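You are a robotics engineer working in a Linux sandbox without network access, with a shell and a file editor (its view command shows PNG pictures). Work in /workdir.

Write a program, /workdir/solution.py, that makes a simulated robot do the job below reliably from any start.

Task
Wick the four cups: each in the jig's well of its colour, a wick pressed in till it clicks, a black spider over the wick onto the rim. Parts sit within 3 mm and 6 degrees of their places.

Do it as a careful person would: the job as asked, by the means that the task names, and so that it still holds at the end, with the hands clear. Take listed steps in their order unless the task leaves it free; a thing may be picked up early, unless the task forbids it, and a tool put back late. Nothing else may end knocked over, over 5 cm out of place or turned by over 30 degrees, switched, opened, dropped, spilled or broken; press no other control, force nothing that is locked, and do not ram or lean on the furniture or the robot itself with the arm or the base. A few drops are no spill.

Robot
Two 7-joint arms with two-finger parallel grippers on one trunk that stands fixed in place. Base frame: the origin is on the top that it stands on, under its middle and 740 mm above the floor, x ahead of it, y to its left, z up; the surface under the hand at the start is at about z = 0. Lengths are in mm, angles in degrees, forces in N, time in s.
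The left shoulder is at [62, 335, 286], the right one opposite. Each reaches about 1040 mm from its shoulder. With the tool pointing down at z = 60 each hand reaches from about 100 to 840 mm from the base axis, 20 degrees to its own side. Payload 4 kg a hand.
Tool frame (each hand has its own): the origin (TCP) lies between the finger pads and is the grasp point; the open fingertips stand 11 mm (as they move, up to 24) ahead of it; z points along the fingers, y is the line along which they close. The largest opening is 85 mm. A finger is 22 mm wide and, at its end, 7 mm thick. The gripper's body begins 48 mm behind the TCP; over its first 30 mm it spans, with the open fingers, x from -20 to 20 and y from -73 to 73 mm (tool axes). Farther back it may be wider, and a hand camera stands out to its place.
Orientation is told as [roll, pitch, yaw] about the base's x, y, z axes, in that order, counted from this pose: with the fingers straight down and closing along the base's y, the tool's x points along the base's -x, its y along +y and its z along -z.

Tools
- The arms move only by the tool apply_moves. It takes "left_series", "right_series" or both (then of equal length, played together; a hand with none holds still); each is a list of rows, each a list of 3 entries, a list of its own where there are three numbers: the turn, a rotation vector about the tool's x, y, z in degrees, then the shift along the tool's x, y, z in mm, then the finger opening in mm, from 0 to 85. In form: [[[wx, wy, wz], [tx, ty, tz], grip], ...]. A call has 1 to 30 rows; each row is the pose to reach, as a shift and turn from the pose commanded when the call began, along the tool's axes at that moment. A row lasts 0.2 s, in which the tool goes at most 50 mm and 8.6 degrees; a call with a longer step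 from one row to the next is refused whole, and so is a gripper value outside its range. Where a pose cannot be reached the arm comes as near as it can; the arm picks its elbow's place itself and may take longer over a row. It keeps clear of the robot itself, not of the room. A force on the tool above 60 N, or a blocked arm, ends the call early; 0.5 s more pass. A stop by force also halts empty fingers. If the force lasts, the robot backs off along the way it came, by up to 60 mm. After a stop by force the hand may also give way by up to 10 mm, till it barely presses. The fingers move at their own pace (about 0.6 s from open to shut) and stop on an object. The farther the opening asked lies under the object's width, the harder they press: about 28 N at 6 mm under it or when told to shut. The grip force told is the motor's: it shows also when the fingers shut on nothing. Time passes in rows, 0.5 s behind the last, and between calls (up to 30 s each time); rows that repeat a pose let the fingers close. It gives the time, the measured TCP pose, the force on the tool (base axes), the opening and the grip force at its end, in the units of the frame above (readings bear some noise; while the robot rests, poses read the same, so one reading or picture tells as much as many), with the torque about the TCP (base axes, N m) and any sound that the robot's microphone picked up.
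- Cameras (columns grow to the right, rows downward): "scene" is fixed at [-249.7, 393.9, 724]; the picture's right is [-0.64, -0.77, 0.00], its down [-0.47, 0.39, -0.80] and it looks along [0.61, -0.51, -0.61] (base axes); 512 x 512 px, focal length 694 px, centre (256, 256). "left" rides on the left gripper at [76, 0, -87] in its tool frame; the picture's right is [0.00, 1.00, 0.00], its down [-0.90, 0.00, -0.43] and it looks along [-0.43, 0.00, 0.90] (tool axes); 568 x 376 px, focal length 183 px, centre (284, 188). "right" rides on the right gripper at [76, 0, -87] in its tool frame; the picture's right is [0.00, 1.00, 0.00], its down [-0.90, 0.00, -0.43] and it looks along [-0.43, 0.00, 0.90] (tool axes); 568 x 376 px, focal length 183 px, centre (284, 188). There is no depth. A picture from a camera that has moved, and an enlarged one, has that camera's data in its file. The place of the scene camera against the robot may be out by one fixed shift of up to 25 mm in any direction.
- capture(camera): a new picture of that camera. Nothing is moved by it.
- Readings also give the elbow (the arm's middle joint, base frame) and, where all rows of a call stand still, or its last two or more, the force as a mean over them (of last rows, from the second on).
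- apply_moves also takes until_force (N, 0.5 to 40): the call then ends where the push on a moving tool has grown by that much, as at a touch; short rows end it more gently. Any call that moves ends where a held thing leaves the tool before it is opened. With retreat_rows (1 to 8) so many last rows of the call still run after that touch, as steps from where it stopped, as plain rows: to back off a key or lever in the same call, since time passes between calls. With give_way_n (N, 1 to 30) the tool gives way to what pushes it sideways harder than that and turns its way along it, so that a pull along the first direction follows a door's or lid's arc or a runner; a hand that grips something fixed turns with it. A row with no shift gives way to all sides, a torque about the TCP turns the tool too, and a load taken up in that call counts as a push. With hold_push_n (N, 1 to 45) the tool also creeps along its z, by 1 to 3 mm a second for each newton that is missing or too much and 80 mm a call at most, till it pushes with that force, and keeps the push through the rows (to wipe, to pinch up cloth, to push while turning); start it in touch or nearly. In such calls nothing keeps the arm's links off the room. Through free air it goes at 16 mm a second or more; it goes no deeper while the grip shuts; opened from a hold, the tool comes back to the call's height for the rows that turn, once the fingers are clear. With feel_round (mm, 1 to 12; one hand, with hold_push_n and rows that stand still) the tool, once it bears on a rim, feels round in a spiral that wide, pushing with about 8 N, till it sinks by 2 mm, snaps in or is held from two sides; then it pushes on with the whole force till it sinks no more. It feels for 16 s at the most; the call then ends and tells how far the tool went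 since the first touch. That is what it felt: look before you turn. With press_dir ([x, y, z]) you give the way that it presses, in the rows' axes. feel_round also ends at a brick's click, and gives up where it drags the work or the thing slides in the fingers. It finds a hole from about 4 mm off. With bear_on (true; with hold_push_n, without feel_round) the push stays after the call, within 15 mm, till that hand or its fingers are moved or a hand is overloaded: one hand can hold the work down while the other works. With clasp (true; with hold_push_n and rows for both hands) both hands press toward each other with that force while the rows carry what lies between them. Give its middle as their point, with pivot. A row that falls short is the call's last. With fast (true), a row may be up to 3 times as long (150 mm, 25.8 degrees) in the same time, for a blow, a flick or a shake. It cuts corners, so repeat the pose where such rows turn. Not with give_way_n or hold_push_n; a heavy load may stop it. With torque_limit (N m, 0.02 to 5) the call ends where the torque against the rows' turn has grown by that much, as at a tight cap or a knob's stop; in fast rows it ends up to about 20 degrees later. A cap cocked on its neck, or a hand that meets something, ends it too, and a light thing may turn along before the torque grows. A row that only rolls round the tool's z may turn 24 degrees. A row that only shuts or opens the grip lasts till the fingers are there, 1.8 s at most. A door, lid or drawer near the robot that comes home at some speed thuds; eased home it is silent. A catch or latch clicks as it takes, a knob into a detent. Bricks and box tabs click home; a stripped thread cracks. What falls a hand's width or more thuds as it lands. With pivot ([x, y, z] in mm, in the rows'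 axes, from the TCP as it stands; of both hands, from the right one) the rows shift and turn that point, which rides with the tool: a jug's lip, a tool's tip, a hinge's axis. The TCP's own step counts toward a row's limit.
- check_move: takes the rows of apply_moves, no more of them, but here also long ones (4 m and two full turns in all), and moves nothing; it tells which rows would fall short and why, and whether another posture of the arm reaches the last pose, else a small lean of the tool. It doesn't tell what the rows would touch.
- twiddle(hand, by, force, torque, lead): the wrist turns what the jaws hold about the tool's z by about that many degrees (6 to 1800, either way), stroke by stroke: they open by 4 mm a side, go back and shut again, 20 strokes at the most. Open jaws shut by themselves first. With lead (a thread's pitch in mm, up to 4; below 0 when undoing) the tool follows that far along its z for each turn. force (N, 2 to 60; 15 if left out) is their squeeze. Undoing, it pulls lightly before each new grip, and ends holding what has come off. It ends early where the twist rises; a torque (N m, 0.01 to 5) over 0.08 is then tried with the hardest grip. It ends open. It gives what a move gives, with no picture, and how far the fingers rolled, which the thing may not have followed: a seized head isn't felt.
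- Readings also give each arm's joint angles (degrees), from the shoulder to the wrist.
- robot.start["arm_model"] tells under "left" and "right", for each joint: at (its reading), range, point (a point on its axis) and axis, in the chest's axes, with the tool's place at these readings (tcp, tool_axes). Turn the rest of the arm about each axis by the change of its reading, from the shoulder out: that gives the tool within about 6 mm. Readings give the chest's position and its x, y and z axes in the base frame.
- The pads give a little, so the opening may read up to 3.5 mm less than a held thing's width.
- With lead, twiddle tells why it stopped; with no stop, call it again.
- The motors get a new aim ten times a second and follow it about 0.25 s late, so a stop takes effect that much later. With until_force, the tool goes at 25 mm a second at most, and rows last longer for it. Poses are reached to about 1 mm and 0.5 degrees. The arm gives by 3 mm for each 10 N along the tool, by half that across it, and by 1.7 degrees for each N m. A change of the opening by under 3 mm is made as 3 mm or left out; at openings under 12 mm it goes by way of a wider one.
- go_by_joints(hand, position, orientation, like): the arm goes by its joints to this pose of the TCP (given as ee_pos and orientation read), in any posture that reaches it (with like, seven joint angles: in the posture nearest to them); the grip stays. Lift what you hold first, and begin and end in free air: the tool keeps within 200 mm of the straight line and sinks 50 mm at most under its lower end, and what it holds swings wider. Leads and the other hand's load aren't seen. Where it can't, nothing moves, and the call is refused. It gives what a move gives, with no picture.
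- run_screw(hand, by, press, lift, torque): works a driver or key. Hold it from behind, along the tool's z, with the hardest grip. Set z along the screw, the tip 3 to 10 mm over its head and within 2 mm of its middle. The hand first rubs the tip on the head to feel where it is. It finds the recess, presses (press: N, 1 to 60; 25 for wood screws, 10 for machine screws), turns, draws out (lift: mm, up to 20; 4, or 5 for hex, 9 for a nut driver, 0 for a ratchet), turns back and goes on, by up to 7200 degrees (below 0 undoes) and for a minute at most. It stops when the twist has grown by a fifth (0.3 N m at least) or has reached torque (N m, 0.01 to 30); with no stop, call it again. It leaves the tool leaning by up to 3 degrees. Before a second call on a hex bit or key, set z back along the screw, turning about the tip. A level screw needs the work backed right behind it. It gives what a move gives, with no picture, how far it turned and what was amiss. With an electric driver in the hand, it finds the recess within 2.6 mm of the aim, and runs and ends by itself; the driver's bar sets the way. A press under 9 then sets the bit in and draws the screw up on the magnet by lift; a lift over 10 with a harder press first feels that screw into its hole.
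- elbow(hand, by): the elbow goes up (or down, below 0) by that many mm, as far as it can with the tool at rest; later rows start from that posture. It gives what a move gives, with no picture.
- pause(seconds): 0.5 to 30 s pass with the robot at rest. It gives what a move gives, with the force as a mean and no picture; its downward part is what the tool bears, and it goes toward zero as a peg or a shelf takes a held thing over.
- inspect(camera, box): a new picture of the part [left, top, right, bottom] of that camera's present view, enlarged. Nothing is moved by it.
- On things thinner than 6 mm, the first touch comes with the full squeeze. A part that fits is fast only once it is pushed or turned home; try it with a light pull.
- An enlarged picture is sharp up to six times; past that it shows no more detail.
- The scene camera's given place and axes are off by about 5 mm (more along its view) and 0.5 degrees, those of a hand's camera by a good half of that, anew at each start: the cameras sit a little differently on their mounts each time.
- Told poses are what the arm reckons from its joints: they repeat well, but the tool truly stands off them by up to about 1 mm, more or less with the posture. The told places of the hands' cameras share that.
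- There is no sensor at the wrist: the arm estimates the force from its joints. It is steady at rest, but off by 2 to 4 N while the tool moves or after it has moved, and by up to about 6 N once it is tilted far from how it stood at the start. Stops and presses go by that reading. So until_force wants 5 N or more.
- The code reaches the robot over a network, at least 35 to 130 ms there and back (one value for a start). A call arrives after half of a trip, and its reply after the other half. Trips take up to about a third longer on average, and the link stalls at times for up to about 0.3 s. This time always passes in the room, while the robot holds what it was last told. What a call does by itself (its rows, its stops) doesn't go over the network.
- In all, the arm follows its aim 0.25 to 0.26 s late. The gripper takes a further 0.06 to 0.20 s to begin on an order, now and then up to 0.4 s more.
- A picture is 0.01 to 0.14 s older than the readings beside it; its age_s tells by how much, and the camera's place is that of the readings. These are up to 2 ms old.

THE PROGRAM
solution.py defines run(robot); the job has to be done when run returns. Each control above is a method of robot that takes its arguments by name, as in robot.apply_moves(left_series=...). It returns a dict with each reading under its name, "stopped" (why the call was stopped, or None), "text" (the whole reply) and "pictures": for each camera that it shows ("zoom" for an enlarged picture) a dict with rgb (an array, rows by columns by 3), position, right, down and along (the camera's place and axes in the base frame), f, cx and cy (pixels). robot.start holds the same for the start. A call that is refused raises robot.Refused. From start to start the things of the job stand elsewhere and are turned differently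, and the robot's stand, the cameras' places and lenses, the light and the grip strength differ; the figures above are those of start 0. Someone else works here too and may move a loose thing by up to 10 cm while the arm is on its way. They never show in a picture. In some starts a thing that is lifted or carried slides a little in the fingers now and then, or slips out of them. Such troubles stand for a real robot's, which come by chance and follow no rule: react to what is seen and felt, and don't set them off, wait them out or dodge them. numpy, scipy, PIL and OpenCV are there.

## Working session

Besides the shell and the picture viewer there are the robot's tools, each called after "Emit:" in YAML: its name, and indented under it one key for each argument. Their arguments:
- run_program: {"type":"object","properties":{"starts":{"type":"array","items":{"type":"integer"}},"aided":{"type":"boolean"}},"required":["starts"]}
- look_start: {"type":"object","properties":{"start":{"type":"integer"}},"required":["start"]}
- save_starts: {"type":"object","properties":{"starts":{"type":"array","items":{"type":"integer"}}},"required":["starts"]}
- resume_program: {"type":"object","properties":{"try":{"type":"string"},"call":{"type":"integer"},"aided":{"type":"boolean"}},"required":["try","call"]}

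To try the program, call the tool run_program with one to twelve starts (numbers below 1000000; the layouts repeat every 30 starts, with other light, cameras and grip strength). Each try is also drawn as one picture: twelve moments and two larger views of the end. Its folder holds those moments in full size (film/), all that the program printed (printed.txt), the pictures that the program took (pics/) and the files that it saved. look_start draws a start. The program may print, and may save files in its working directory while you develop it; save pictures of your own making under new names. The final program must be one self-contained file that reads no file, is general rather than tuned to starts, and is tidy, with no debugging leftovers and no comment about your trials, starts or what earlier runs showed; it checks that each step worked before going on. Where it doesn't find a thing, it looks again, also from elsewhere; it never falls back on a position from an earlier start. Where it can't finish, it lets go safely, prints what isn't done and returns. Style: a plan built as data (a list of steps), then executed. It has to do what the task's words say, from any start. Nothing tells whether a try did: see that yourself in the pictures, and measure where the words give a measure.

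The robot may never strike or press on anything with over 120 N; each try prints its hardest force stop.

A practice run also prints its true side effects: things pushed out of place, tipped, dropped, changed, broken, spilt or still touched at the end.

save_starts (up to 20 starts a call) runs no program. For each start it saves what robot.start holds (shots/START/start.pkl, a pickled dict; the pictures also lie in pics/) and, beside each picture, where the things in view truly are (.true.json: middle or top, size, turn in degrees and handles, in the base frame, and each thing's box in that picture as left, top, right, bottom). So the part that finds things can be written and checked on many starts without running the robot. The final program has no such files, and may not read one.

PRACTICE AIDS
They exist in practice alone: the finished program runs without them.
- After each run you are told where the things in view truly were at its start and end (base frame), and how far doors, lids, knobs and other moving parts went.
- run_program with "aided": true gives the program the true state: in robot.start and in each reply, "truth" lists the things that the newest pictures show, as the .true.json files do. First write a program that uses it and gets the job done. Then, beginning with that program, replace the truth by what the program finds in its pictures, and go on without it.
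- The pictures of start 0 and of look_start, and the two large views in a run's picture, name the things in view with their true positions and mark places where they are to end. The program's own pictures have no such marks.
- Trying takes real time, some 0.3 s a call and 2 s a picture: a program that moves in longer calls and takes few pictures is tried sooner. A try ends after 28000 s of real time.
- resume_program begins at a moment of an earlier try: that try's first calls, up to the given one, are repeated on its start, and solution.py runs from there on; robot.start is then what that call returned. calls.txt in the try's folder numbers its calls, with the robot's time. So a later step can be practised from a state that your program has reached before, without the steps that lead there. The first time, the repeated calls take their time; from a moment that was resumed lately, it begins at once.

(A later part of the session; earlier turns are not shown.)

```bash
cd /workdir; grep -v "aim_at\|is_home\|SHORT\| scan " runs/045_start11/dev.log | cut -c1-250 | head -120
```

```text
 437.5 p002 restored 013_start11:403
 468.4 p035 search [ 278. -117.    0.] r150.0 [ wick@[277.5 -98.8  42.9] yaw103 lean116.0 s0.71,  wick@[ 180.8 -164.1   10.6] yaw151 lean95.0 s0.69,  wick@[ 346.1 -163.8    9.5] yaw-33 lean89.6 s0.58] cpu5
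 491.5 p049 search [239. -85.  23.] r45.0 [ wick@[ 181.4 -164.2   10.2] yaw155 lean94.7 s0.68,  wick@[277.7 -99.1  42.1] yaw-51 lean116.6 s0.66] cpu4
 511.9 p063 recover r[ 328.1 -420.2  331.6] w85.1 lost [('wick', array([ 278.2, -117. ,    0. ])), ('spider', array([ 278.2, -117. ,    0. ]))] 
 529.7 p071     STOP stopped in row 12 (right hand): the arm was blocked (upper arm on something outside); the  [ 290.  -341.5  195.3] 85.1
 534.0 p074 recover r[ 330.8 -420.7  329.8] w85.1 lost [('wick', array([ 278.2, -117. ,    0. ])), ('spider', array([ 278.2, -117. ,    0. ]))] 
 541.2 p078 search [ 202. -123.    7.] r45.0 [ wick@[277.3 -98.9  42.6] yaw79 lean116.1 s0.66] cpu4
 572.6 p097 search [ 320. -202.   10.] r45.0 [ wick@[ 346.8 -163.1   10.6] yaw-34 lean89.8 s0.63] cpu4
 599.2 p117 search [ 278. -117.    0.] r45.0 [] cpu3
 623.8 p141 search [ 278. -117.    0.] r150.0 [ spider@[ 218.3 -153.3   -7.7] yaw120 lean4.2 s0.38] cpu5
 660.1 p160 search [ 217. -153.    5.] r45.0 [ spider@[ 216.5 -151.2    7.6] yaw-0 lean0.5 s0.45] cpu4
 667.7 p164 plan  wick@[277.3 -98.9  42.6] yaw79 lean116.1 s0.66 -> cost215 right open24 tcp@[  5.3 -16.6   5.1] to [345.8 118.4  43.8] yaw-161.4 lean116 polar[526.  57.  57.  43.   0.] from polar[315.  50.  56. -69.   0.] roll0.00 
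 674.1 p168 measure  wick@[277.3 -99.   41.2] yaw79 lean116.6 s0.66 
 682.6 p175   ! take the fingers met something beside the wick
 687.9 p178 recover r[ 328.6 -419.3  331.9] w85.1 lost [('wick', array([238.4, -85.2,  22.3]))] 
 705.7 p195 search [238. -85.  22.] r150.0 [ wick@[277.7 -98.9  41.9] yaw-66 lean116.6 s0.77,  wick@[213.3   5.9  24. ] yaw-9 lean26.8 s0.42,  wick@[221.9 -82.9   5.8] yaw49 lean76.7 s0.39,  wick@[233.9  -4.9  59.2] yaw143 lean19.9 s0.29] cpu4
 728.2 p212 search [239. -85.  21.] r45.0 [ wick@[277.7 -98.5  42. ] yaw16 lean116.0 s0.63] cpu5
 748.3 p225 search [209.  26.  65.] r45.0 [ wick@[213.    6.2  24.1] yaw102 lean27.1 s0.56] cpu3
 756.9 p232 plan  wick@[213.    6.2  24.1] yaw102 lean27.1 s0.56 -> cost7 right open24 tcp@[-1.9  0.  89.7] to [152.5  60.7  19. ] yaw80.8 lean0 polar[345.  77. 109.   3. -11.] from polar[481.  75. 105.  26.  16.] roll0.00 
 761.8 p235 measure  wick@[213.    6.2  24.1] yaw102 lean27.1 s0.56 
 769.8 p243 measure  wick@[213.    6.2  24.1] yaw102 lean27.1 s0.56 
 775.4 p249 take r[204.7  45.2 105. ] w3.2 
 781.3 p254 in hand shift [ 0.4  0.6 -0.1] turn [-0.3  0.2  0. ]
 791.5 p263     heard snap
 791.5 p263 lower above 2.1 F[ 2.5 -0.6 -0.2] 
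 792.6 p264 press True F[ 2.6 -0.7 -0.7] foot [153.5  60.9  21.1] 
 797.7 p269 plan  wick@[277.7 -98.5  42. ] yaw16 lean116.0 s0.63 -> cost218 right open24 tcp@[-17.2  -5.4   5. ] to [345.7 118.5  43.5] yaw136.2 lean116 polar[526.  57.  58.  44.   0.] from polar[315.  50.  56. -69.   0.] roll0.00 
 804.0 p273 measure  wick@[277.2 -99.2  41.2] yaw16 lean116.6 s0.63 
 814.5 p283 measure  wick@[277.  -98.9  40.5] yaw16 lean116.5 s0.63 
 820.0 p289     heard crack
 820.0 p289   ! take the fingers closed on 16 mm, not on the wick
 827.4 p294 recover r[ 330.4 -421.5  329.1] w85.1 lost [('wick', array([238.2, -85.3,  19.8]))] 
 844.9 p307 recover r[ 328.9 -420.6  329.5] w85.1 lost [('wick', array([238.2, -85.3,  19.8]))] 
 860.3 p315 search [238. -85.  20.] r150.0 [ wick@[ 278.1 -100.9   39.4] yaw-113 lean116.5 s0.53] cpu6
 883.9 p330 search [239. -88.  19.] r45.0 [ wick@[277.8 -98.1  42.8] yaw82 lean116.5 s0.46] cpu4
 892.0 p334 plan  wick@[277.8 -98.1  42.8] yaw82 lean116.5 s0.46 -> cost215 right open24 tcp@[  5.7 -16.3   5. ] to [344.2 118.   44.3] yaw-158.3 lean117 polar[525.  57.  57.  46.   0.] from polar[316.  50.  56. -67.   0.] roll-0.00 
 899.0 p338 measure  wick@[277.8 -98.1  42.8] yaw82 lean116.5 s0.46 
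 909.2 p348 measure  wick@[277.8 -98.1  42.8] yaw82 lean116.5 s0.46 
 914.8 p354   ! take the fingers closed on 14 mm, not on the wick
 922.0 p359 recover r[ 329.2 -419.8  330.7] w84.9 lost [('wick', array([238.8, -86.1,  22.1]))] 
 938.4 p371 search [239. -86.  22.] r150.0 [ wick@[277.9 -98.1  42.4] yaw-61 lean116.8 s0.51] cpu5
 959.9 p385 recover r[ 329.4 -420.7  330.1] w84.9 lost [('wick', array([238.8, -86.1,  22.1]))] 
 977.3 p396 search [239. -86.  22.] r45.0 [ wick@[277.8 -97.9  42. ] yaw63 lean116.2 s0.42] cpu4
 985.7 p400 plan  wick@[277.8 -97.9  42. ] yaw63 lean116.2 s0.42 -> cost218 right open24 tcp@[ -6.5 -16.8   4.8] to [344.2 118.1  43.8] yaw-176.9 lean116 polar[525.  57.  58.  46.  -0.] from polar[316.  50.  56. -67.  -0.] roll-0.00 
 992.2 p404 measure  wick@[277.8 -97.9  42. ] yaw63 lean116.2 s0.42 
1002.5 p414 measure  wick@[277.8 -97.9  42. ] yaw63 lean116.2 s0.42 
1008.0 p420   ! take the fingers closed on 13 mm, not on the wick
1015.2 p425 recover r[ 329.5 -420.2  330.5] w85.1 lost [('wick', array([238.1, -85.7,  22.2]))] 
1032.1 p437 search [238. -86.  22.] r150.0 [ wick@[278.  -97.5  42.9] yaw-60 lean116.3 s0.51] cpu5
1052.3 p449 search [238. -86.  23.] r45.0 [] cpu4
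1075.2 p466 search [238. -86.  22.] r45.0 [ wick@[279.3 -95.9  38.5] yaw-68 lean115.4 s0.43] cpu4
1083.9 p470 plan  wick@[279.3 -95.9  38.5] yaw-68 lean115.4 s0.43 -> None 
1083.9 p470 plan  wick@[ 181.4 -164.2   10.2] yaw155 lean94.7 s0.68 -> cost182 left open13 tcp@[-8.1 18.1 72.2] to [378.1  39.2  12. ] yaw-145.3 lean95 polar[362. -40.  26. -17.  -0.] from polar[460. -71.  24. -47.  -0.] roll-0.00 
1097.2 p475 measure  wick@[ 181.4 -164.2   10.2] yaw155 lean94.7 s0.68 
1107.8 p485 measure  wick@[ 181.4 -164.2   10.2] yaw155 lean94.7 s0.68 
1113.1 p491 take l[215.3 -98.9  25.3] w2.8 
1121.9 p495 lower above -1.5 F[-1.5  0.5  1.5] 
1139.3 p510 search [352.  78.   7.] r150.0 [ wick@[377.1  38.6  10.3] yaw-149 lean94.8 s0.77] cpu6
1161.1 p525 search [353.  78.   6.] r45.0 [ wick@[377.1  38.4   9.8] yaw33 lean95.1 s0.71] cpu5
1176.4 p532 plan  wick@[279.3 -95.9  38.5] yaw-68 lean115.4 s0.43 -> cost250 left open13 tcp@[-14.5  13.7  68.3] to [309.6 324.9  50.6] yaw52.0 lean115 polar[343.  -9.  39. 120.  -1.] from polar[504. -75.  27.  65.  -1.] roll-0.23 
1188.3 p537 measure  wick@[279.3 -95.9  38.5] yaw-68 lean115.4 s0.43 
1196.3 p545 measure  wick@[279.3 -95.9  38.5] yaw-68 lean115.4 s0.43 
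1199.3 p548 take l[210.8 -81.   26.3] w2.1 
1210.4 p552 lower above -4.5 F[-0.9  1.1  2. ] 
1230.5 p568 search [319. 285.  27.] r150.0 [ wick@[174.8 137.   22.4] yaw-63 lean101.6 s0.55,  wick@[187.7 112.4  17.5] yaw10 lean52.4 s0.47,  wick@[311.8 331.8  14.5] yaw-173 lean93.9 s0.45] cpu4
1250.2 p581 search [205. 103.  13.] r45.0 [] cpu2
1267.2 p594 search [224. 115.  46.] r45.0 [] cpu3
1290.6 p611 search [322. 287.  11.] r45.0 [ wick@[312.5 332.6   9.4] yaw12 lean90.5 s0.46] cpu5
1300.1 p617 plan  wick@[377.1  38.4   9.8] yaw33 lean95.1 s0.71 -> cost170 left open24 tcp@[  3.2 -20.5  71.9] to [445.7 363.8  12. ] yaw-167.4 lean95 polar[401.  -6.  26. 108.   0.] from polar[362. -40.  24. -18.   0.] roll0.00 cpu5
1309.3 p621 measure  wick@[377.3  37.7   9.4] yaw33 lean95.6 s0.71 
1319.6 p631 measure  wick@[377.3  37.7   9.4] yaw33 lean95.6 s0.71 
1325.2 p637 take l[338.3 100.4  24.3] w3.2 
1335.9 p642 lower above -3.5 F[-0.6  1.4  2.6] 
1360.1 p663 search [455. 319.   4.] r150.0 [ wick@[446.2 363.   10.8] yaw31 lean94.7 s0.73,  wick@[467.3 225.    7.6] yaw-5 lean92.3 s0.49] cpu6
1383.5 p677 search [455. 318.   7.] r45.0 [ wick@[446.6 362.7  10.5] yaw-173 lean94.9 s0.68] cpu5
1394.6 p683 plan  wick@[ 346.8 -163.1   10.6] yaw-34 lean89.8 s0.63 -> cost163 left open24 tcp@[-10.3  18.4  75.1] to [407.3   2.   12. ] yaw-154.3 lean90 polar[410. -40.  33. -24.   0.] from polar[611. -67.  32. 122.   0.] roll0.00 cpu3
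1408.0 p688 measure  wick@[ 346.4 -162.6    7.9] yaw-34 lean89.8 s0.63 
1418.8 p698 measure  wick@[ 346.5 -162.     7.8] yaw-35 lean89.6 s0.63 
1424.3 p704   ! take the fingers closed on 0 mm, not on the wick
1434.8 p709 recover l[332.5 420.6 328.4] w85.1 lost [('wick', array([ 320.3, -200.6,   10.3]))] 
1449.9 p720     STOP stopped in row 15 (right hand): the arm was blocked (upper arm on something outside); the  [ 340.3 -303.2  210.3] 85.1
1455.9 p725 recover r[ 329.6 -419.8  329.3] w85.1 lost [('wick', array([ 320.3, -200.6,   10.3]))] 
1475.5 p733 search [ 320. -201.   10.] r150.0 [ wick@[ 325.9 -151.3    9.5] yaw-22 lean89.3 s0.67] cpu5
1496.9 p748 search [ 308. -194.   10.] r45.0 [ wick@[ 325.9 -151.8   10.1] yaw157 lean90.2 s0.58] cpu4
1506.1 p754 plan  wick@[ 325.9 -151.8   10.1] yaw157 lean90.2 s0.58 -> cost174 left open24 tcp@[-21.   -7.4  74.9] to [415.3   6.9  12. ] yaw37.0 lean90 polar[408. -41.  34. -11.   0.] from polar[604. -67.  32. 135.   0.] roll-0.00 
1519.1 p759 measure  wick@[ 325.7 -151.8    7.9] yaw157 lean90.2 s0.58 
1527.9 p767 measure  wick@[ 325.9 -151.1    8.1] yaw158 lean89.9 s0.58 
1533.4 p773 take l[ 297.5 -220.9   32.6] w2.8 
1541.8 p776 lower above -4.1 F[-1.3  1.6 -0.1] 
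1560.5 p792 search [387.  42.   8.] r150.0 [ wick@[414.9   8.1  10.5] yaw39 lean95.3 s0.75,  wick@[355.1 -24.5  31.5] yaw52 lean90.0 s0.42,  wick@[ 339.3 -137.4   27.7] yaw8 lean58.3 s0.35,  wick@[187.4   4.8  31.9] yaw-10 lean51.1 s0.35] cpu5
1580.1 p807 search [387.  44.   6.] r45.0 [ wick@[414.9   7.9   9.7] yaw12 lean95.0 s0.72] cpu5
1588.0 p811 plan  wick@[414.9   7.9   9.7] yaw12 lean95.0 s0.72 -> cost178 right open24 tcp@[-20.3  -3.6  72. ] to [ 440.7 -291.9   12. ] yaw172.2 lean95 polar[403.  -4.  26. 112.   0.] from polar[ 505.   52.   24. -104.    0.] roll0.00 cpu6
1606.7 p817 measure  wick@[415.3   6.9   9.8] yaw11 lean95.3 s0.72 
1614.7 p825 measure  wick@[415.1   6.5   9.1] yaw13 lean94.8 s0.72 
1620.2 p831 take r[370.2  64.4  24.9] w3.2 
1622.2 p832     STOP stopped in row 5 (right hand): the held thing left the tool; the commanded pose is now the [369.5  64.5 102.4] 0.0
1631.0 p837 recover r[ 329.6 -420.   329.5] w85.1 lost [('wick', array([386.5,  42.7,  82.9]))] 
1646.7 p849 search [386.  43.  83.] r150.0 [ wick@[409.    9.4  11.1] yaw-135 lean94.7 s0.73,  wick@[ 308.  -168.9   10.9] yaw34 lean45.2 s0.48,  wick@[ 293.8 -127.2   57.3] yaw76 lean51.7 s0.35,  wick@[235.4 -95.3  25. ] yaw163 lean47.4 s0.35] cpu5
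1671.1 p866 search [383.  47.   7.] r45.0 [ wick@[409.2   9.6  10.6] yaw-147 lean95.1 s0.70] cpu5
1682.3 p874 plan  wick@[409.2   9.6  10.6] yaw-147 lean95.1 s0.70 -> cost179 right open24 tcp@[ 6.9 18.7 71.9] to [ 443.1 -291.2   12. ] yaw13.2 lean95 polar[401.  -4.  25. 109.  -0.] from polar[ 507.   53.   24. -108.   -0.] roll-0.00 cpu6
1694.7 p878 measure  wick@[409.3   9.2   9.8] yaw-147 lean95.0 s0.70 
1703.0 p886 measure  wick@[408.8   9.1  10.9] yaw-147 lean96.3 s0.70 
1708.5 p892     STOP stopped in row 1 (right hand): the held thing left the tool; the commanded pose is now the [366.8  69.3  25.5] 0.0
1708.5 p892   ! take the fingers closed on 0 mm, not on the wick
1717.6 p897 recover r[ 330.2 -420.3  330.1] w85.1 lost [('wick', array([382.7,  46.7,   6.7]))] 
1733.8 p909 search [383.  47.   7.] r150.0 [ wick@[417.8 123.1  10.3] yaw26 lean94.8 s0.69,  wick@[247.3  20.7  78.8] yaw-54 lean119.3 s0.37,  wick@[269.2  45.3  31.9] yaw50 lean89.2 s0.37] cpu6
1763.2 p927 search [437.  81.   6.] r45.0 [ wick@[417.4 124.   10.1] yaw17 lean95.1 s0.70] cpu5
1773.7 p935 plan  wick@[417.4 124.   10.1] yaw17 lean95.1 s0.70 -> cost174 right open24 tcp@[14.8 10.3 30.5] to [300.6 154.   12. ] yaw16.9 lean95 polar[551.  65.  27.  49.   8.] from polar[586.  53.  25.  61.   8.] roll-0.00 cpu2
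1786.9 p940 measure  wick@[418.3 123.6  10.9] yaw16 lean95.9 s0.70 
1794.1 p947 measure  wick@[418.3 123.9  10.2] yaw16 lean95.6 s0.70 
1799.7 p953 take r[431.6  94.2  26.5] w3.2 
1805.3 p956 lower above -1.7 F[ 1.4 -0.7  5.2] 
1832.2 p976 search [320. 113.   6.] r150.0 [ wick@[300.5 155.1  10.1] yaw-151 lean95.0 s0.76,  wick@[153.  140.    1.9] yaw-130 lean89.8 s0.46,  wick@[329.   -3.3  31.5] yaw51 lean90.3 s0.45] cpu6
1855.2 p993 search [320. 113.   6.] r45.0 [ wick@[300.3 154.9  10.1] yaw-157 lean95.1 s0.73] cpu5
1863.3 p997 plan  wick@[300.3 154.9  10.1] yaw-157 lean95.1 s0.73 -> cost157 right open24 tcp@[ -9.2 -21.7  80.9] to [ 150.  -128.8    0. ] yaw-60.0 lean0 polar[281. 143.  81.  44.  71.] from polar[443.  43.  26.  72. -24.] roll-0.00 cpu4
1877.8 p1002 measure  wick@[301.  155.2   8.7] yaw-157 lean94.9 s0.73 
1888.5 p1012 measure  wick@[301.  155.4   8.5] yaw-157 lean94.5 s0.73 
1894.6 p1018 take r[335.5  81.2  27.9] w2.8 
1898.8 p1020     STOP stopped in row 12 (right hand): the held thing left the tool; the commanded pose is now th [191.7  22.9 211.1] 0.0
1907.7 p1025 recover r[ 330.4 -419.8  329.8] w85.1 lost [('wick', array([176.,  37., 174.]))] 
```

```bash
cd /workdir; grep -v "aim_at\|is_home\|SHORT" runs/045_start11/dev.log | awk '$1>1907' | cut -c1-230 | grep -v recover | head -70; grep -v "aim_at\|is_home\|SHORT" runs/043_start2/dev.log | awk '$1>1643' | cut -c1-230 | grep -v "recover\|measure " | head -40
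```

```text
1914.8 p1030 scan [176.  37.] [ wick@[312.5 332.6   9.4] yaw12 lean90.5 s0.46,  wick@[446.6 362.7  10.5] yaw-173 lean94.9 s0.68] 
1930.6 p1043 search [176.  37. 174.] r150.0 [ wick@[203.6  82.5  40.5] yaw-114 lean51.7 s0.77,  wick@[ 345.3 -151.1   32. ] yaw51 lean89.3 s0.33] cpu5
1950.3 p1055 search [207.  47.  69.] r45.0 [ wick@[203.5  82.7  40.7] yaw-144 lean52.1 s0.71] cpu4
1957.4 p1058 scan [207.  47.] [ wick@[312.5 332.6   9.4] yaw12 lean90.5 s0.46,  wick@[446.6 362.7  10.5] yaw-173 lean94.9 s0.68,  wick@[203.5  82.7  40.7] yaw-144 lean52.1 s0.71] 
1957.4 p1058 plan  wick@[203.5  82.7  40.7] yaw-144 lean52.1 s0.71 -> cost88 left open24 tcp@[-2.5 -2.6 91. ] to [150.  -59.9   0. ] yaw-160.0 lean0 polar[352. -71.  91. -43. -12.] from polar[546. -72.  99. -12.  40.] roll-0.00 
1968.8 p1062 measure  wick@[203.   82.8  40.7] yaw-144 lean52.1 s0.71 
1976.8 p1070 measure  wick@[203.   82.8  40.7] yaw-144 lean52.1 s0.71 
1982.3 p1076 take l[210.3  13.7  98.9] w2.8 
1990.5 p1082 in hand shift [-0.6 -0.9  0.7] turn [ 0.1  0.6 -0.1]
1996.5 p1088 lower above 0.4 F[0.3 1.7 1.3] 
2009.0 p1096 scan [150. -60.] [ wick@[150.3 -59.6   0.6] yaw0 lean0.0 s0.90,  wick@[312.5 332.6   9.4] yaw12 lean90.5 s0.46,  wick@[446.6 362.7  10.5] yaw-173 lean94.9 s0.68] 
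2012.3 p1101 scan [150. -60.] [ wick@[150.3 -59.6   0.6] yaw0 lean0.0 s0.91,  wick@[312.5 332.6   9.4] yaw12 lean90.5 s0.46,  wick@[446.6 362.7  10.5] yaw-173 lean94.9 s0.68] 
2012.3 p1101 plan  wick@[150.3 -59.6   0.6] yaw0 lean0.0 s0.91 -> cost0 right open24 tcp@[ 0.  0. 88.] to [333.8 -87.2  19. ] yaw-39.2 lean0 polar[368.  42. 107.  -7.  -0.] from polar[289.  72.  89.   3.  -0.] roll0.00 
2017.1 p1105 measure  wick@[150.3 -59.4   1.4] yaw-0 lean0.5 s0.91 
2025.2 p1113 measure  wick@[150.6 -59.6   0.8] yaw-0 lean0.7 s0.91 
2026.2 p1114 take r[150.5 -59.9  87.9] w3.2 
2032.5 p1119 in hand shift [ 0.9  1.1 -0.4] turn [ 0.6  0.7 -0. ]
2041.6 p1127     heard snap
2041.6 p1127 lower above 1.0 F[-0.6  0.2 -0.3] 
2042.7 p1128 press True F[-0.6  0.2 -0.3] foot [335.5 -87.6  20.4] 
2052.5 p1140 scan [ 216. -151.] [ spider@[ 299.8 -293.2    8.4] yaw46 lean0.0 s0.88,  spider@[ 248.9 -257.4    8.6] yaw7 lean0.0 s0.84,  spider@[ 352.3 -288.3   11.1] yaw113 lean0.0 s0.68,  spider@[ 216.5 -151.2    7.6] yaw-0 lean
2052.5 p1140 plan  spider@[ 216.5 -151.2    7.6] yaw-0 lean0.5 s0.45 -> cost20 right open30 tcp@[ 1.2  2.5 37.3] to [152.5  60.7  67. ] yaw-9.2 lean0 polar[449.  75. 104. -19.   8.] from polar[282.  52.  45.  13.   8.] roll0.00 
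2056.8 p1144 measure  spider@[ 215.1 -149.     6.1] yaw-2 lean0.6 s0.45 
2062.3 p1149   ! measure the spider is no longer where it was
2062.3 p1149   ! take the spider is no longer where it was
2076.3 p1163 scan [ 216. -151.] [ spider@[ 299.8 -292.9    8.4] yaw46 lean0.0 s0.87,  spider@[ 248.9 -257.2    8.6] yaw7 lean0.0 s0.85,  spider@[ 352.3 -288.3   11.1] yaw113 lean0.0 s0.68] 
2101.6 p1177 search [ 216. -151.   20.] r150.0 [ spider@[ 216.5 -149.5   -6.5] yaw-2 lean2.4 s0.40] cpu5
2139.5 p1196 search [ 217. -150.    6.] r45.0 [ spider@[ 215.1 -148.6    7.6] yaw-2 lean0.9 s0.48] cpu4
2152.4 p1208 scan [ 215. -148.] [ spider@[ 299.9 -292.8    8.7] yaw46 lean0.0 s0.87,  spider@[ 249.  -257.1    9. ] yaw7 lean0.0 s0.85,  spider@[ 352.3 -288.3   11.1] yaw113 lean0.0 s0.68,  spider@[ 215.1 -148.6    7.6] yaw-2 lean
2152.4 p1208 plan  spider@[ 215.1 -148.6    7.6] yaw-2 lean0.9 s0.48 -> cost21 right open30 tcp@[ 0.3  2.8 37.3] to [152.5  60.7  67. ] yaw-9.2 lean0 polar[452.  77. 104.  -3.   8.] from polar[285.  56.  45.  25.   9.] roll0.01 
2156.8 p1212 measure  spider@[ 215.9 -148.6    6.6] yaw-1 lean2.7 s0.48 
2164.8 p1220   ! measure the spider is no longer where it was
2164.8 p1220   ! take the spider is no longer where it was
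2188.0 p1235 search [ 215. -148.   20.] r150.0 [ spider@[ 216.1 -149.7   -8.4] yaw-123 lean2.3 s0.37] cpu5
2223.5 p1254 search [ 216. -150.    4.] r45.0 [ spider@[ 215.  -148.3    7.5] yaw-2 lean1.3 s0.46] cpu5
2237.3 p1266 scan [ 215. -148.] [ spider@[ 299.7 -292.7    8.4] yaw46 lean0.0 s0.87,  spider@[ 248.8 -256.9    8.7] yaw7 lean0.0 s0.86,  spider@[ 352.3 -288.3   11.1] yaw113 lean0.0 s0.68,  spider@[ 215.  -148.3    7.5] yaw-2 lean
2237.3 p1266 plan  spider@[ 215.  -148.3    7.5] yaw-2 lean1.3 s0.46 -> cost21 right open30 tcp@[ 0.7  2.7 37.3] to [152.5  60.7  67. ] yaw-9.2 lean0 polar[451.  76. 104. -10.   8.] from polar[286.  56.  45.  18.   9.] roll0.02 
2241.7 p1270 measure  spider@[ 216.  -147.8    8.2] yaw-2 lean2.3 s0.46 
2249.7 p1278   ! measure the spider is no longer where it was
2249.7 p1278   ! take the spider is no longer where it was
2274.2 p1295 search [ 215. -148.   20.] r150.0 [ spider@[ 216.7 -150.4   -7. ] yaw-2 lean2.7 s0.40] cpu4
2306.8 p1315 search [ 217. -151.    5.] r45.0 [ spider@[ 215.  -147.9    7.4] yaw-122 lean0.6 s0.42] cpu5
2319.5 p1324 scan [ 215. -148.] [ spider@[ 299.9 -292.8    8.5] yaw46 lean0.0 s0.88,  spider@[ 249.  -257.1    8.8] yaw7 lean0.0 s0.85,  spider@[ 352.3 -288.3   11.1] yaw113 lean0.0 s0.68,  spider@[ 215.  -147.9    7.4] yaw-122 le
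2319.5 p1324 plan  spider@[ 215.  -147.9    7.4] yaw-122 lean0.6 s0.42 -> cost21 right open30 tcp@[-2.7 -0.5 37.3] to [152.5  60.7  67. ] yaw-129.2 lean0 polar[450.  76. 104. -14.   8.] from polar[285.  54.  45.  14.   8.] roll0.0
2323.8 p1328 measure  spider@[ 215.6 -148.2    7.4] yaw-122 lean1.3 s0.42 
2331.6 p1336 measure  spider@[ 215.7 -148.2    7.7] yaw-122 lean1.2 s0.42 
2332.7 p1337   ! take the fingers closed on 7 mm, not on the spider
2368.4 p1356 search [ 216. -148.   20.] r150.0 [ spider@[ 214.9 -147.9    7.8] yaw-2 lean1.5 s0.42] cpu5
2397.2 p1372 search [ 215. -148.   20.] r45.0 [] cpu5
2433.4 p1392 search [ 216. -148.   20.] r45.0 [ spider@[ 214.9 -148.     7.4] yaw-2 lean0.4 s0.44] cpu5
2446.0 p1401 scan [ 215. -148.] [ spider@[ 300.1 -292.9    8.3] yaw46 lean0.0 s0.87,  spider@[ 249.2 -257.2    8.6] yaw7 lean0.0 s0.85,  spider@[ 352.3 -288.3   11.1] yaw113 lean0.0 s0.68,  spider@[ 214.9 -148.     7.4] yaw-2 lean
2446.0 p1401 plan  spider@[ 214.9 -148.     7.4] yaw-2 lean0.4 s0.44 -> cost21 right open30 tcp@[ 0.9  2.6 37.3] to [152.5  60.7  67. ] yaw-9.2 lean0 polar[450.  76. 104. -14.   8.] from polar[288.  53.  45.  15.   8.] roll-0.00 
2450.3 p1405 measure  spider@[ 215.5 -148.2    7.6] yaw-2 lean1.0 s0.44 
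2458.1 p1413 measure  spider@[ 216.1 -148.1    7.7] yaw-2 lean1.1 s0.44 
2459.8 p1414   ! take the fingers closed on 9 mm, not on the spider
2495.9 p1433 search [ 215. -148.   20.] r150.0 [ spider@[ 215.1 -148.2    8. ] yaw-122 lean0.9 s0.39] cpu4
2519.4 p1449 search [ 215. -148.   21.] r45.0 [] cpu5
2559.1 p1470 search [ 215. -148.   20.] r45.0 [ spider@[ 215.  -148.4    7.7] yaw-122 lean1.6 s0.44] cpu5
2571.7 p1480 scan [ 215. -148.] [ spider@[ 299.7 -293.     8.5] yaw46 lean0.0 s0.86,  spider@[ 248.8 -257.2    8.8] yaw7 lean0.0 s0.85,  spider@[ 352.3 -288.3   11.1] yaw113 lean0.0 s0.68,  spider@[ 215.  -148.4    7.7] yaw-122 le
2571.7 p1480 plan  spider@[ 215.  -148.4    7.7] yaw-122 lean1.6 s0.44 -> cost21 right open30 tcp@[-2.4 -1.4 37.3] to [152.5  60.7  67. ] yaw-129.2 lean0 polar[452.  77. 104.   3.   8.] from polar[286.  58.  45.  30.  10.] roll0.0
2576.3 p1484 measure  spider@[ 215.5 -148.5    6.6] yaw-122 lean1.2 s0.44 
2583.5 p1491   ! measure the spider is no longer where it was
2583.5 p1491   ! take the spider is no longer where it was
2597.7 p1505 scan [ 215. -148.] [ spider@[ 299.7 -292.9    8.2] yaw46 lean0.0 s0.88,  spider@[ 248.9 -257.2    8.5] yaw7 lean0.0 s0.85,  spider@[ 352.3 -288.3   11.1] yaw113 lean0.0 s0.68] 
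2612.9 p1517 search [ 215. -148.   20.] r150.0 [ spider@[ 216.4 -150.5   -7.5] yaw118 lean3.8 s0.38] cpu4
2645.4 p1537 search [ 217. -150.    5.] r45.0 [ spider@[ 215.2 -148.3    7.5] yaw-122 lean1.7 s0.46] cpu5
2658.9 p1548 scan [ 215. -148.] [ spider@[ 300.  -292.7    8.6] yaw46 lean0.0 s0.87,  spider@[ 249.  -257.     8.8] yaw7 lean0.0 s0.85,  spider@[ 352.3 -288.3   11.1] yaw113 lean0.0 s0.68,  spider@[ 215.2 -148.3    7.5] yaw-122 le
2658.9 p1548 plan  spider@[ 215.2 -148.3    7.5] yaw-122 lean1.7 s0.46 -> cost21 right open30 tcp@[-2.7  0.7 37.3] to [333.8 -87.2  67. ] yaw-129.2 lean0 polar[413.  42. 104.  -6.   8.] from polar[286.  51.  45.  -9.   8.] roll0.0
2663.4 p1552 measure  spider@[ 215.6 -147.9    8.2] yaw-123 lean2.0 s0.46 
2671.2 p1560   ! measure the spider is no longer where it was
1643.5 p792 scan [321. 329.] [ wick@[321.3 329.2   8.6] yaw0 lean0.0 s0.70,  wick@[ 429.9 -157.9   10.5] yaw-147 lean95.4 s0.68,  wick@[ 285.5 -229.    11.1] yaw12 lean0.2 s0.77] 
1643.5 p792 plan  wick@[321.3 329.2   8.6] yaw0 lean0.0 s0.70 -> cost0 left open24 tcp@[ 0.  0. 88.] to [218.8 147.6  19. ] yaw-44.1 lean0 polar[244. -50. 107.   6.  -0.] from polar[259.  -1.  97.   1.  -0.] roll0.00 
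1657.6 p805 take l[320.4 328.9  96.1] w3.1 
1664.3 p810 in hand shift [ 1.6  0.3 -2.5] turn [-0.1 -0.7 -0. ]
1672.5 p817     heard snap
1673.5 p818 lower above 2.6 F[-0.7 -0.8 -0.1] 
1674.5 p819 press True F[-0.6 -1.  -0.6] foot [219.8 147.3  21.6] 
1684.2 p827 scan [ 286. -229.] [ wick@[ 429.9 -157.9   10.5] yaw-147 lean95.4 s0.68,  wick@[ 285.5 -229.    11.1] yaw12 lean0.2 s0.77] 
1684.2 p827 plan  wick@[ 285.5 -229.    11.1] yaw12 lean0.2 s0.77 -> cost0 right open24 tcp@[ 0. -0. 88.] to [294.5 128.7  19. ] yaw60.9 lean0 polar[519.  63. 107.   5.  -0.] from polar[248.  25.  99.  -6.   0.] roll-0.00 
1702.4 p845 take r[ 284.9 -229.7   96.2] w3.1 
1711.7 p850 in hand shift [-0.4  0.6 -0.3] turn [0.1 0.5 0. ]
1720.8 p858 lower above 1.5 F[-1.6 -0.8 -0.1] 
1724.0 p862     heard snap
1724.0 p862 press True F[-2.  -3.3  7.9] foot [297.1 128.2  19.2] 
1731.5 p868 scan [ 455. -196.] [ wick@[ 429.9 -157.9   10.5] yaw-147 lean95.4 s0.68] 
1731.5 p868 plan  wick@[ 429.9 -157.9   10.5] yaw-147 lean95.4 s0.68 -> cost175 right open24 tcp@[  1.4 -20.3  71.7] to [ 444.8 -290.4   12.2] yaw-166.7 lean95 polar[400.  -4.  26. 107.   0.] from polar[424.  16.  24. 107.   0.] r
1756.9 p886 take r[ 471.  -219.1   24.6] w3.1 
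1762.7 p889 lower above -1.7 F[-1.3 -1.4  1.6] 
1771.0 p895 scan [ 455. -336.] [] 
1785.9 p907 search [ 455. -336.    6.] r150.0 [ wick@[ 445.6 -290.9   10.5] yaw5 lean95.0 s0.77] cpu6
1812.9 p923     STOP stopped in row 11 (right hand): the arm was blocked (upper arm on something outside); the  [ 459.3 -355.9  150.9] 85.3
1817.4 p927 search [ 455. -336.    6.] r45.0 [ wick@[ 445.8 -291.3   10.5] yaw-166 lean95.4 s0.75] cpu3
1843.9 p946 search [ 455. -336.    6.] r45.0 [] 
1850.4 p952 scan [ 456. -336.] [ wick@[ 445.8 -291.3   10.5] yaw-166 lean95.4 s0.75] 
1850.4 p952 plan  wick@[ 445.8 -291.3   10.5] yaw-166 lean95.4 s0.75 -> cost171 right open24 tcp@[  6.9 -19.1  71.7] to [ 430.5 -156.8   12.2] yaw-145.7 lean95 polar[424.  16.  26. 106.  -0.] from polar[400.  -4.  24. 106.  -0.] r
1858.2 p953     STOP stopped in row 10 (right hand): the arm was blocked (upper arm on something outside); the  [ 452.5 -348.5  159.3] 23.5
1858.2 p953   ! take the right hand: stopped in row 10 (right hand): the arm was blocked (upper arm on something outside); the commanded pose is now the measured one
1866.4 p961 scan [ 456. -336.] [ wick@[ 445.8 -291.3   10.5] yaw-166 lean95.4 s0.75] 
1866.4 p961 plan  wick@[ 445.8 -291.3   10.5] yaw-166 lean95.4 s0.75 -> cost171 right open24 tcp@[  6.9 -19.1  71.7] to [ 430.5 -156.8   12.2] yaw-145.7 lean95 polar[424.  16.  26. 106.  -0.] from polar[400.  -4.  24. 106.  -0.] r
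1874.2 p962     STOP stopped in row 6 (right hand): the arm was blocked (upper arm on something outside); the c [ 445.2 -345.4  176.3] 23.5
1874.2 p962   ! take the right hand: stopped in row 6 (right hand): the arm was blocked (upper arm on something outside); the commanded pose is now the measured one
1882.3 p970 scan [ 456. -336.] [ wick@[ 445.8 -291.3   10.5] yaw-166 lean95.4 s0.75] 
1882.3 p970 plan  wick@[ 445.8 -291.3   10.5] yaw-166 lean95.4 s0.75 -> cost171 right open24 tcp@[  6.9 -19.1  71.7] to [ 430.5 -156.8   12.2] yaw-145.7 lean95 polar[424.  16.  26. 106.  -0.] from polar[400.  -4.  24. 106.  -0.] r
1889.5 p971     STOP stopped in row 5 (right hand): the arm was blocked (upper arm on something outside); the c [ 442.7 -343.1  197.5] 24.5
1889.5 p971   ! take the right hand: stopped in row 5 (right hand): the arm was blocked (upper arm on something outside); the commanded pose is now the measured one
1900.2 p981 scan [ 456. -336.] [ wick@[ 445.8 -291.3   10.5] yaw-166 lean95.4 s0.75] 
1900.2 p981 plan  wick@[ 445.8 -291.3   10.5] yaw-166 lean95.4 s0.75 -> cost171 right open24 tcp@[  6.9 -19.1  71.7] to [ 430.5 -156.8   12.2] yaw-145.7 lean95 polar[424.  16.  26. 106.  -0.] from polar[400.  -4.  24. 106.  -0.] r
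1908.8 p982     STOP stopped in row 12 (right hand): the arm was blocked (upper arm on something outside); the  [ 456.2 -351.8  159.9] 24.5
1908.8 p982   ! take the right hand: stopped in row 12 (right hand): the arm was blocked (upper arm on something outside); the commanded pose is now the measured one
1917.0 p990 scan [ 456. -336.] [ wick@[ 445.8 -291.3   10.5] yaw-166 lean95.4 s0.75] 
```

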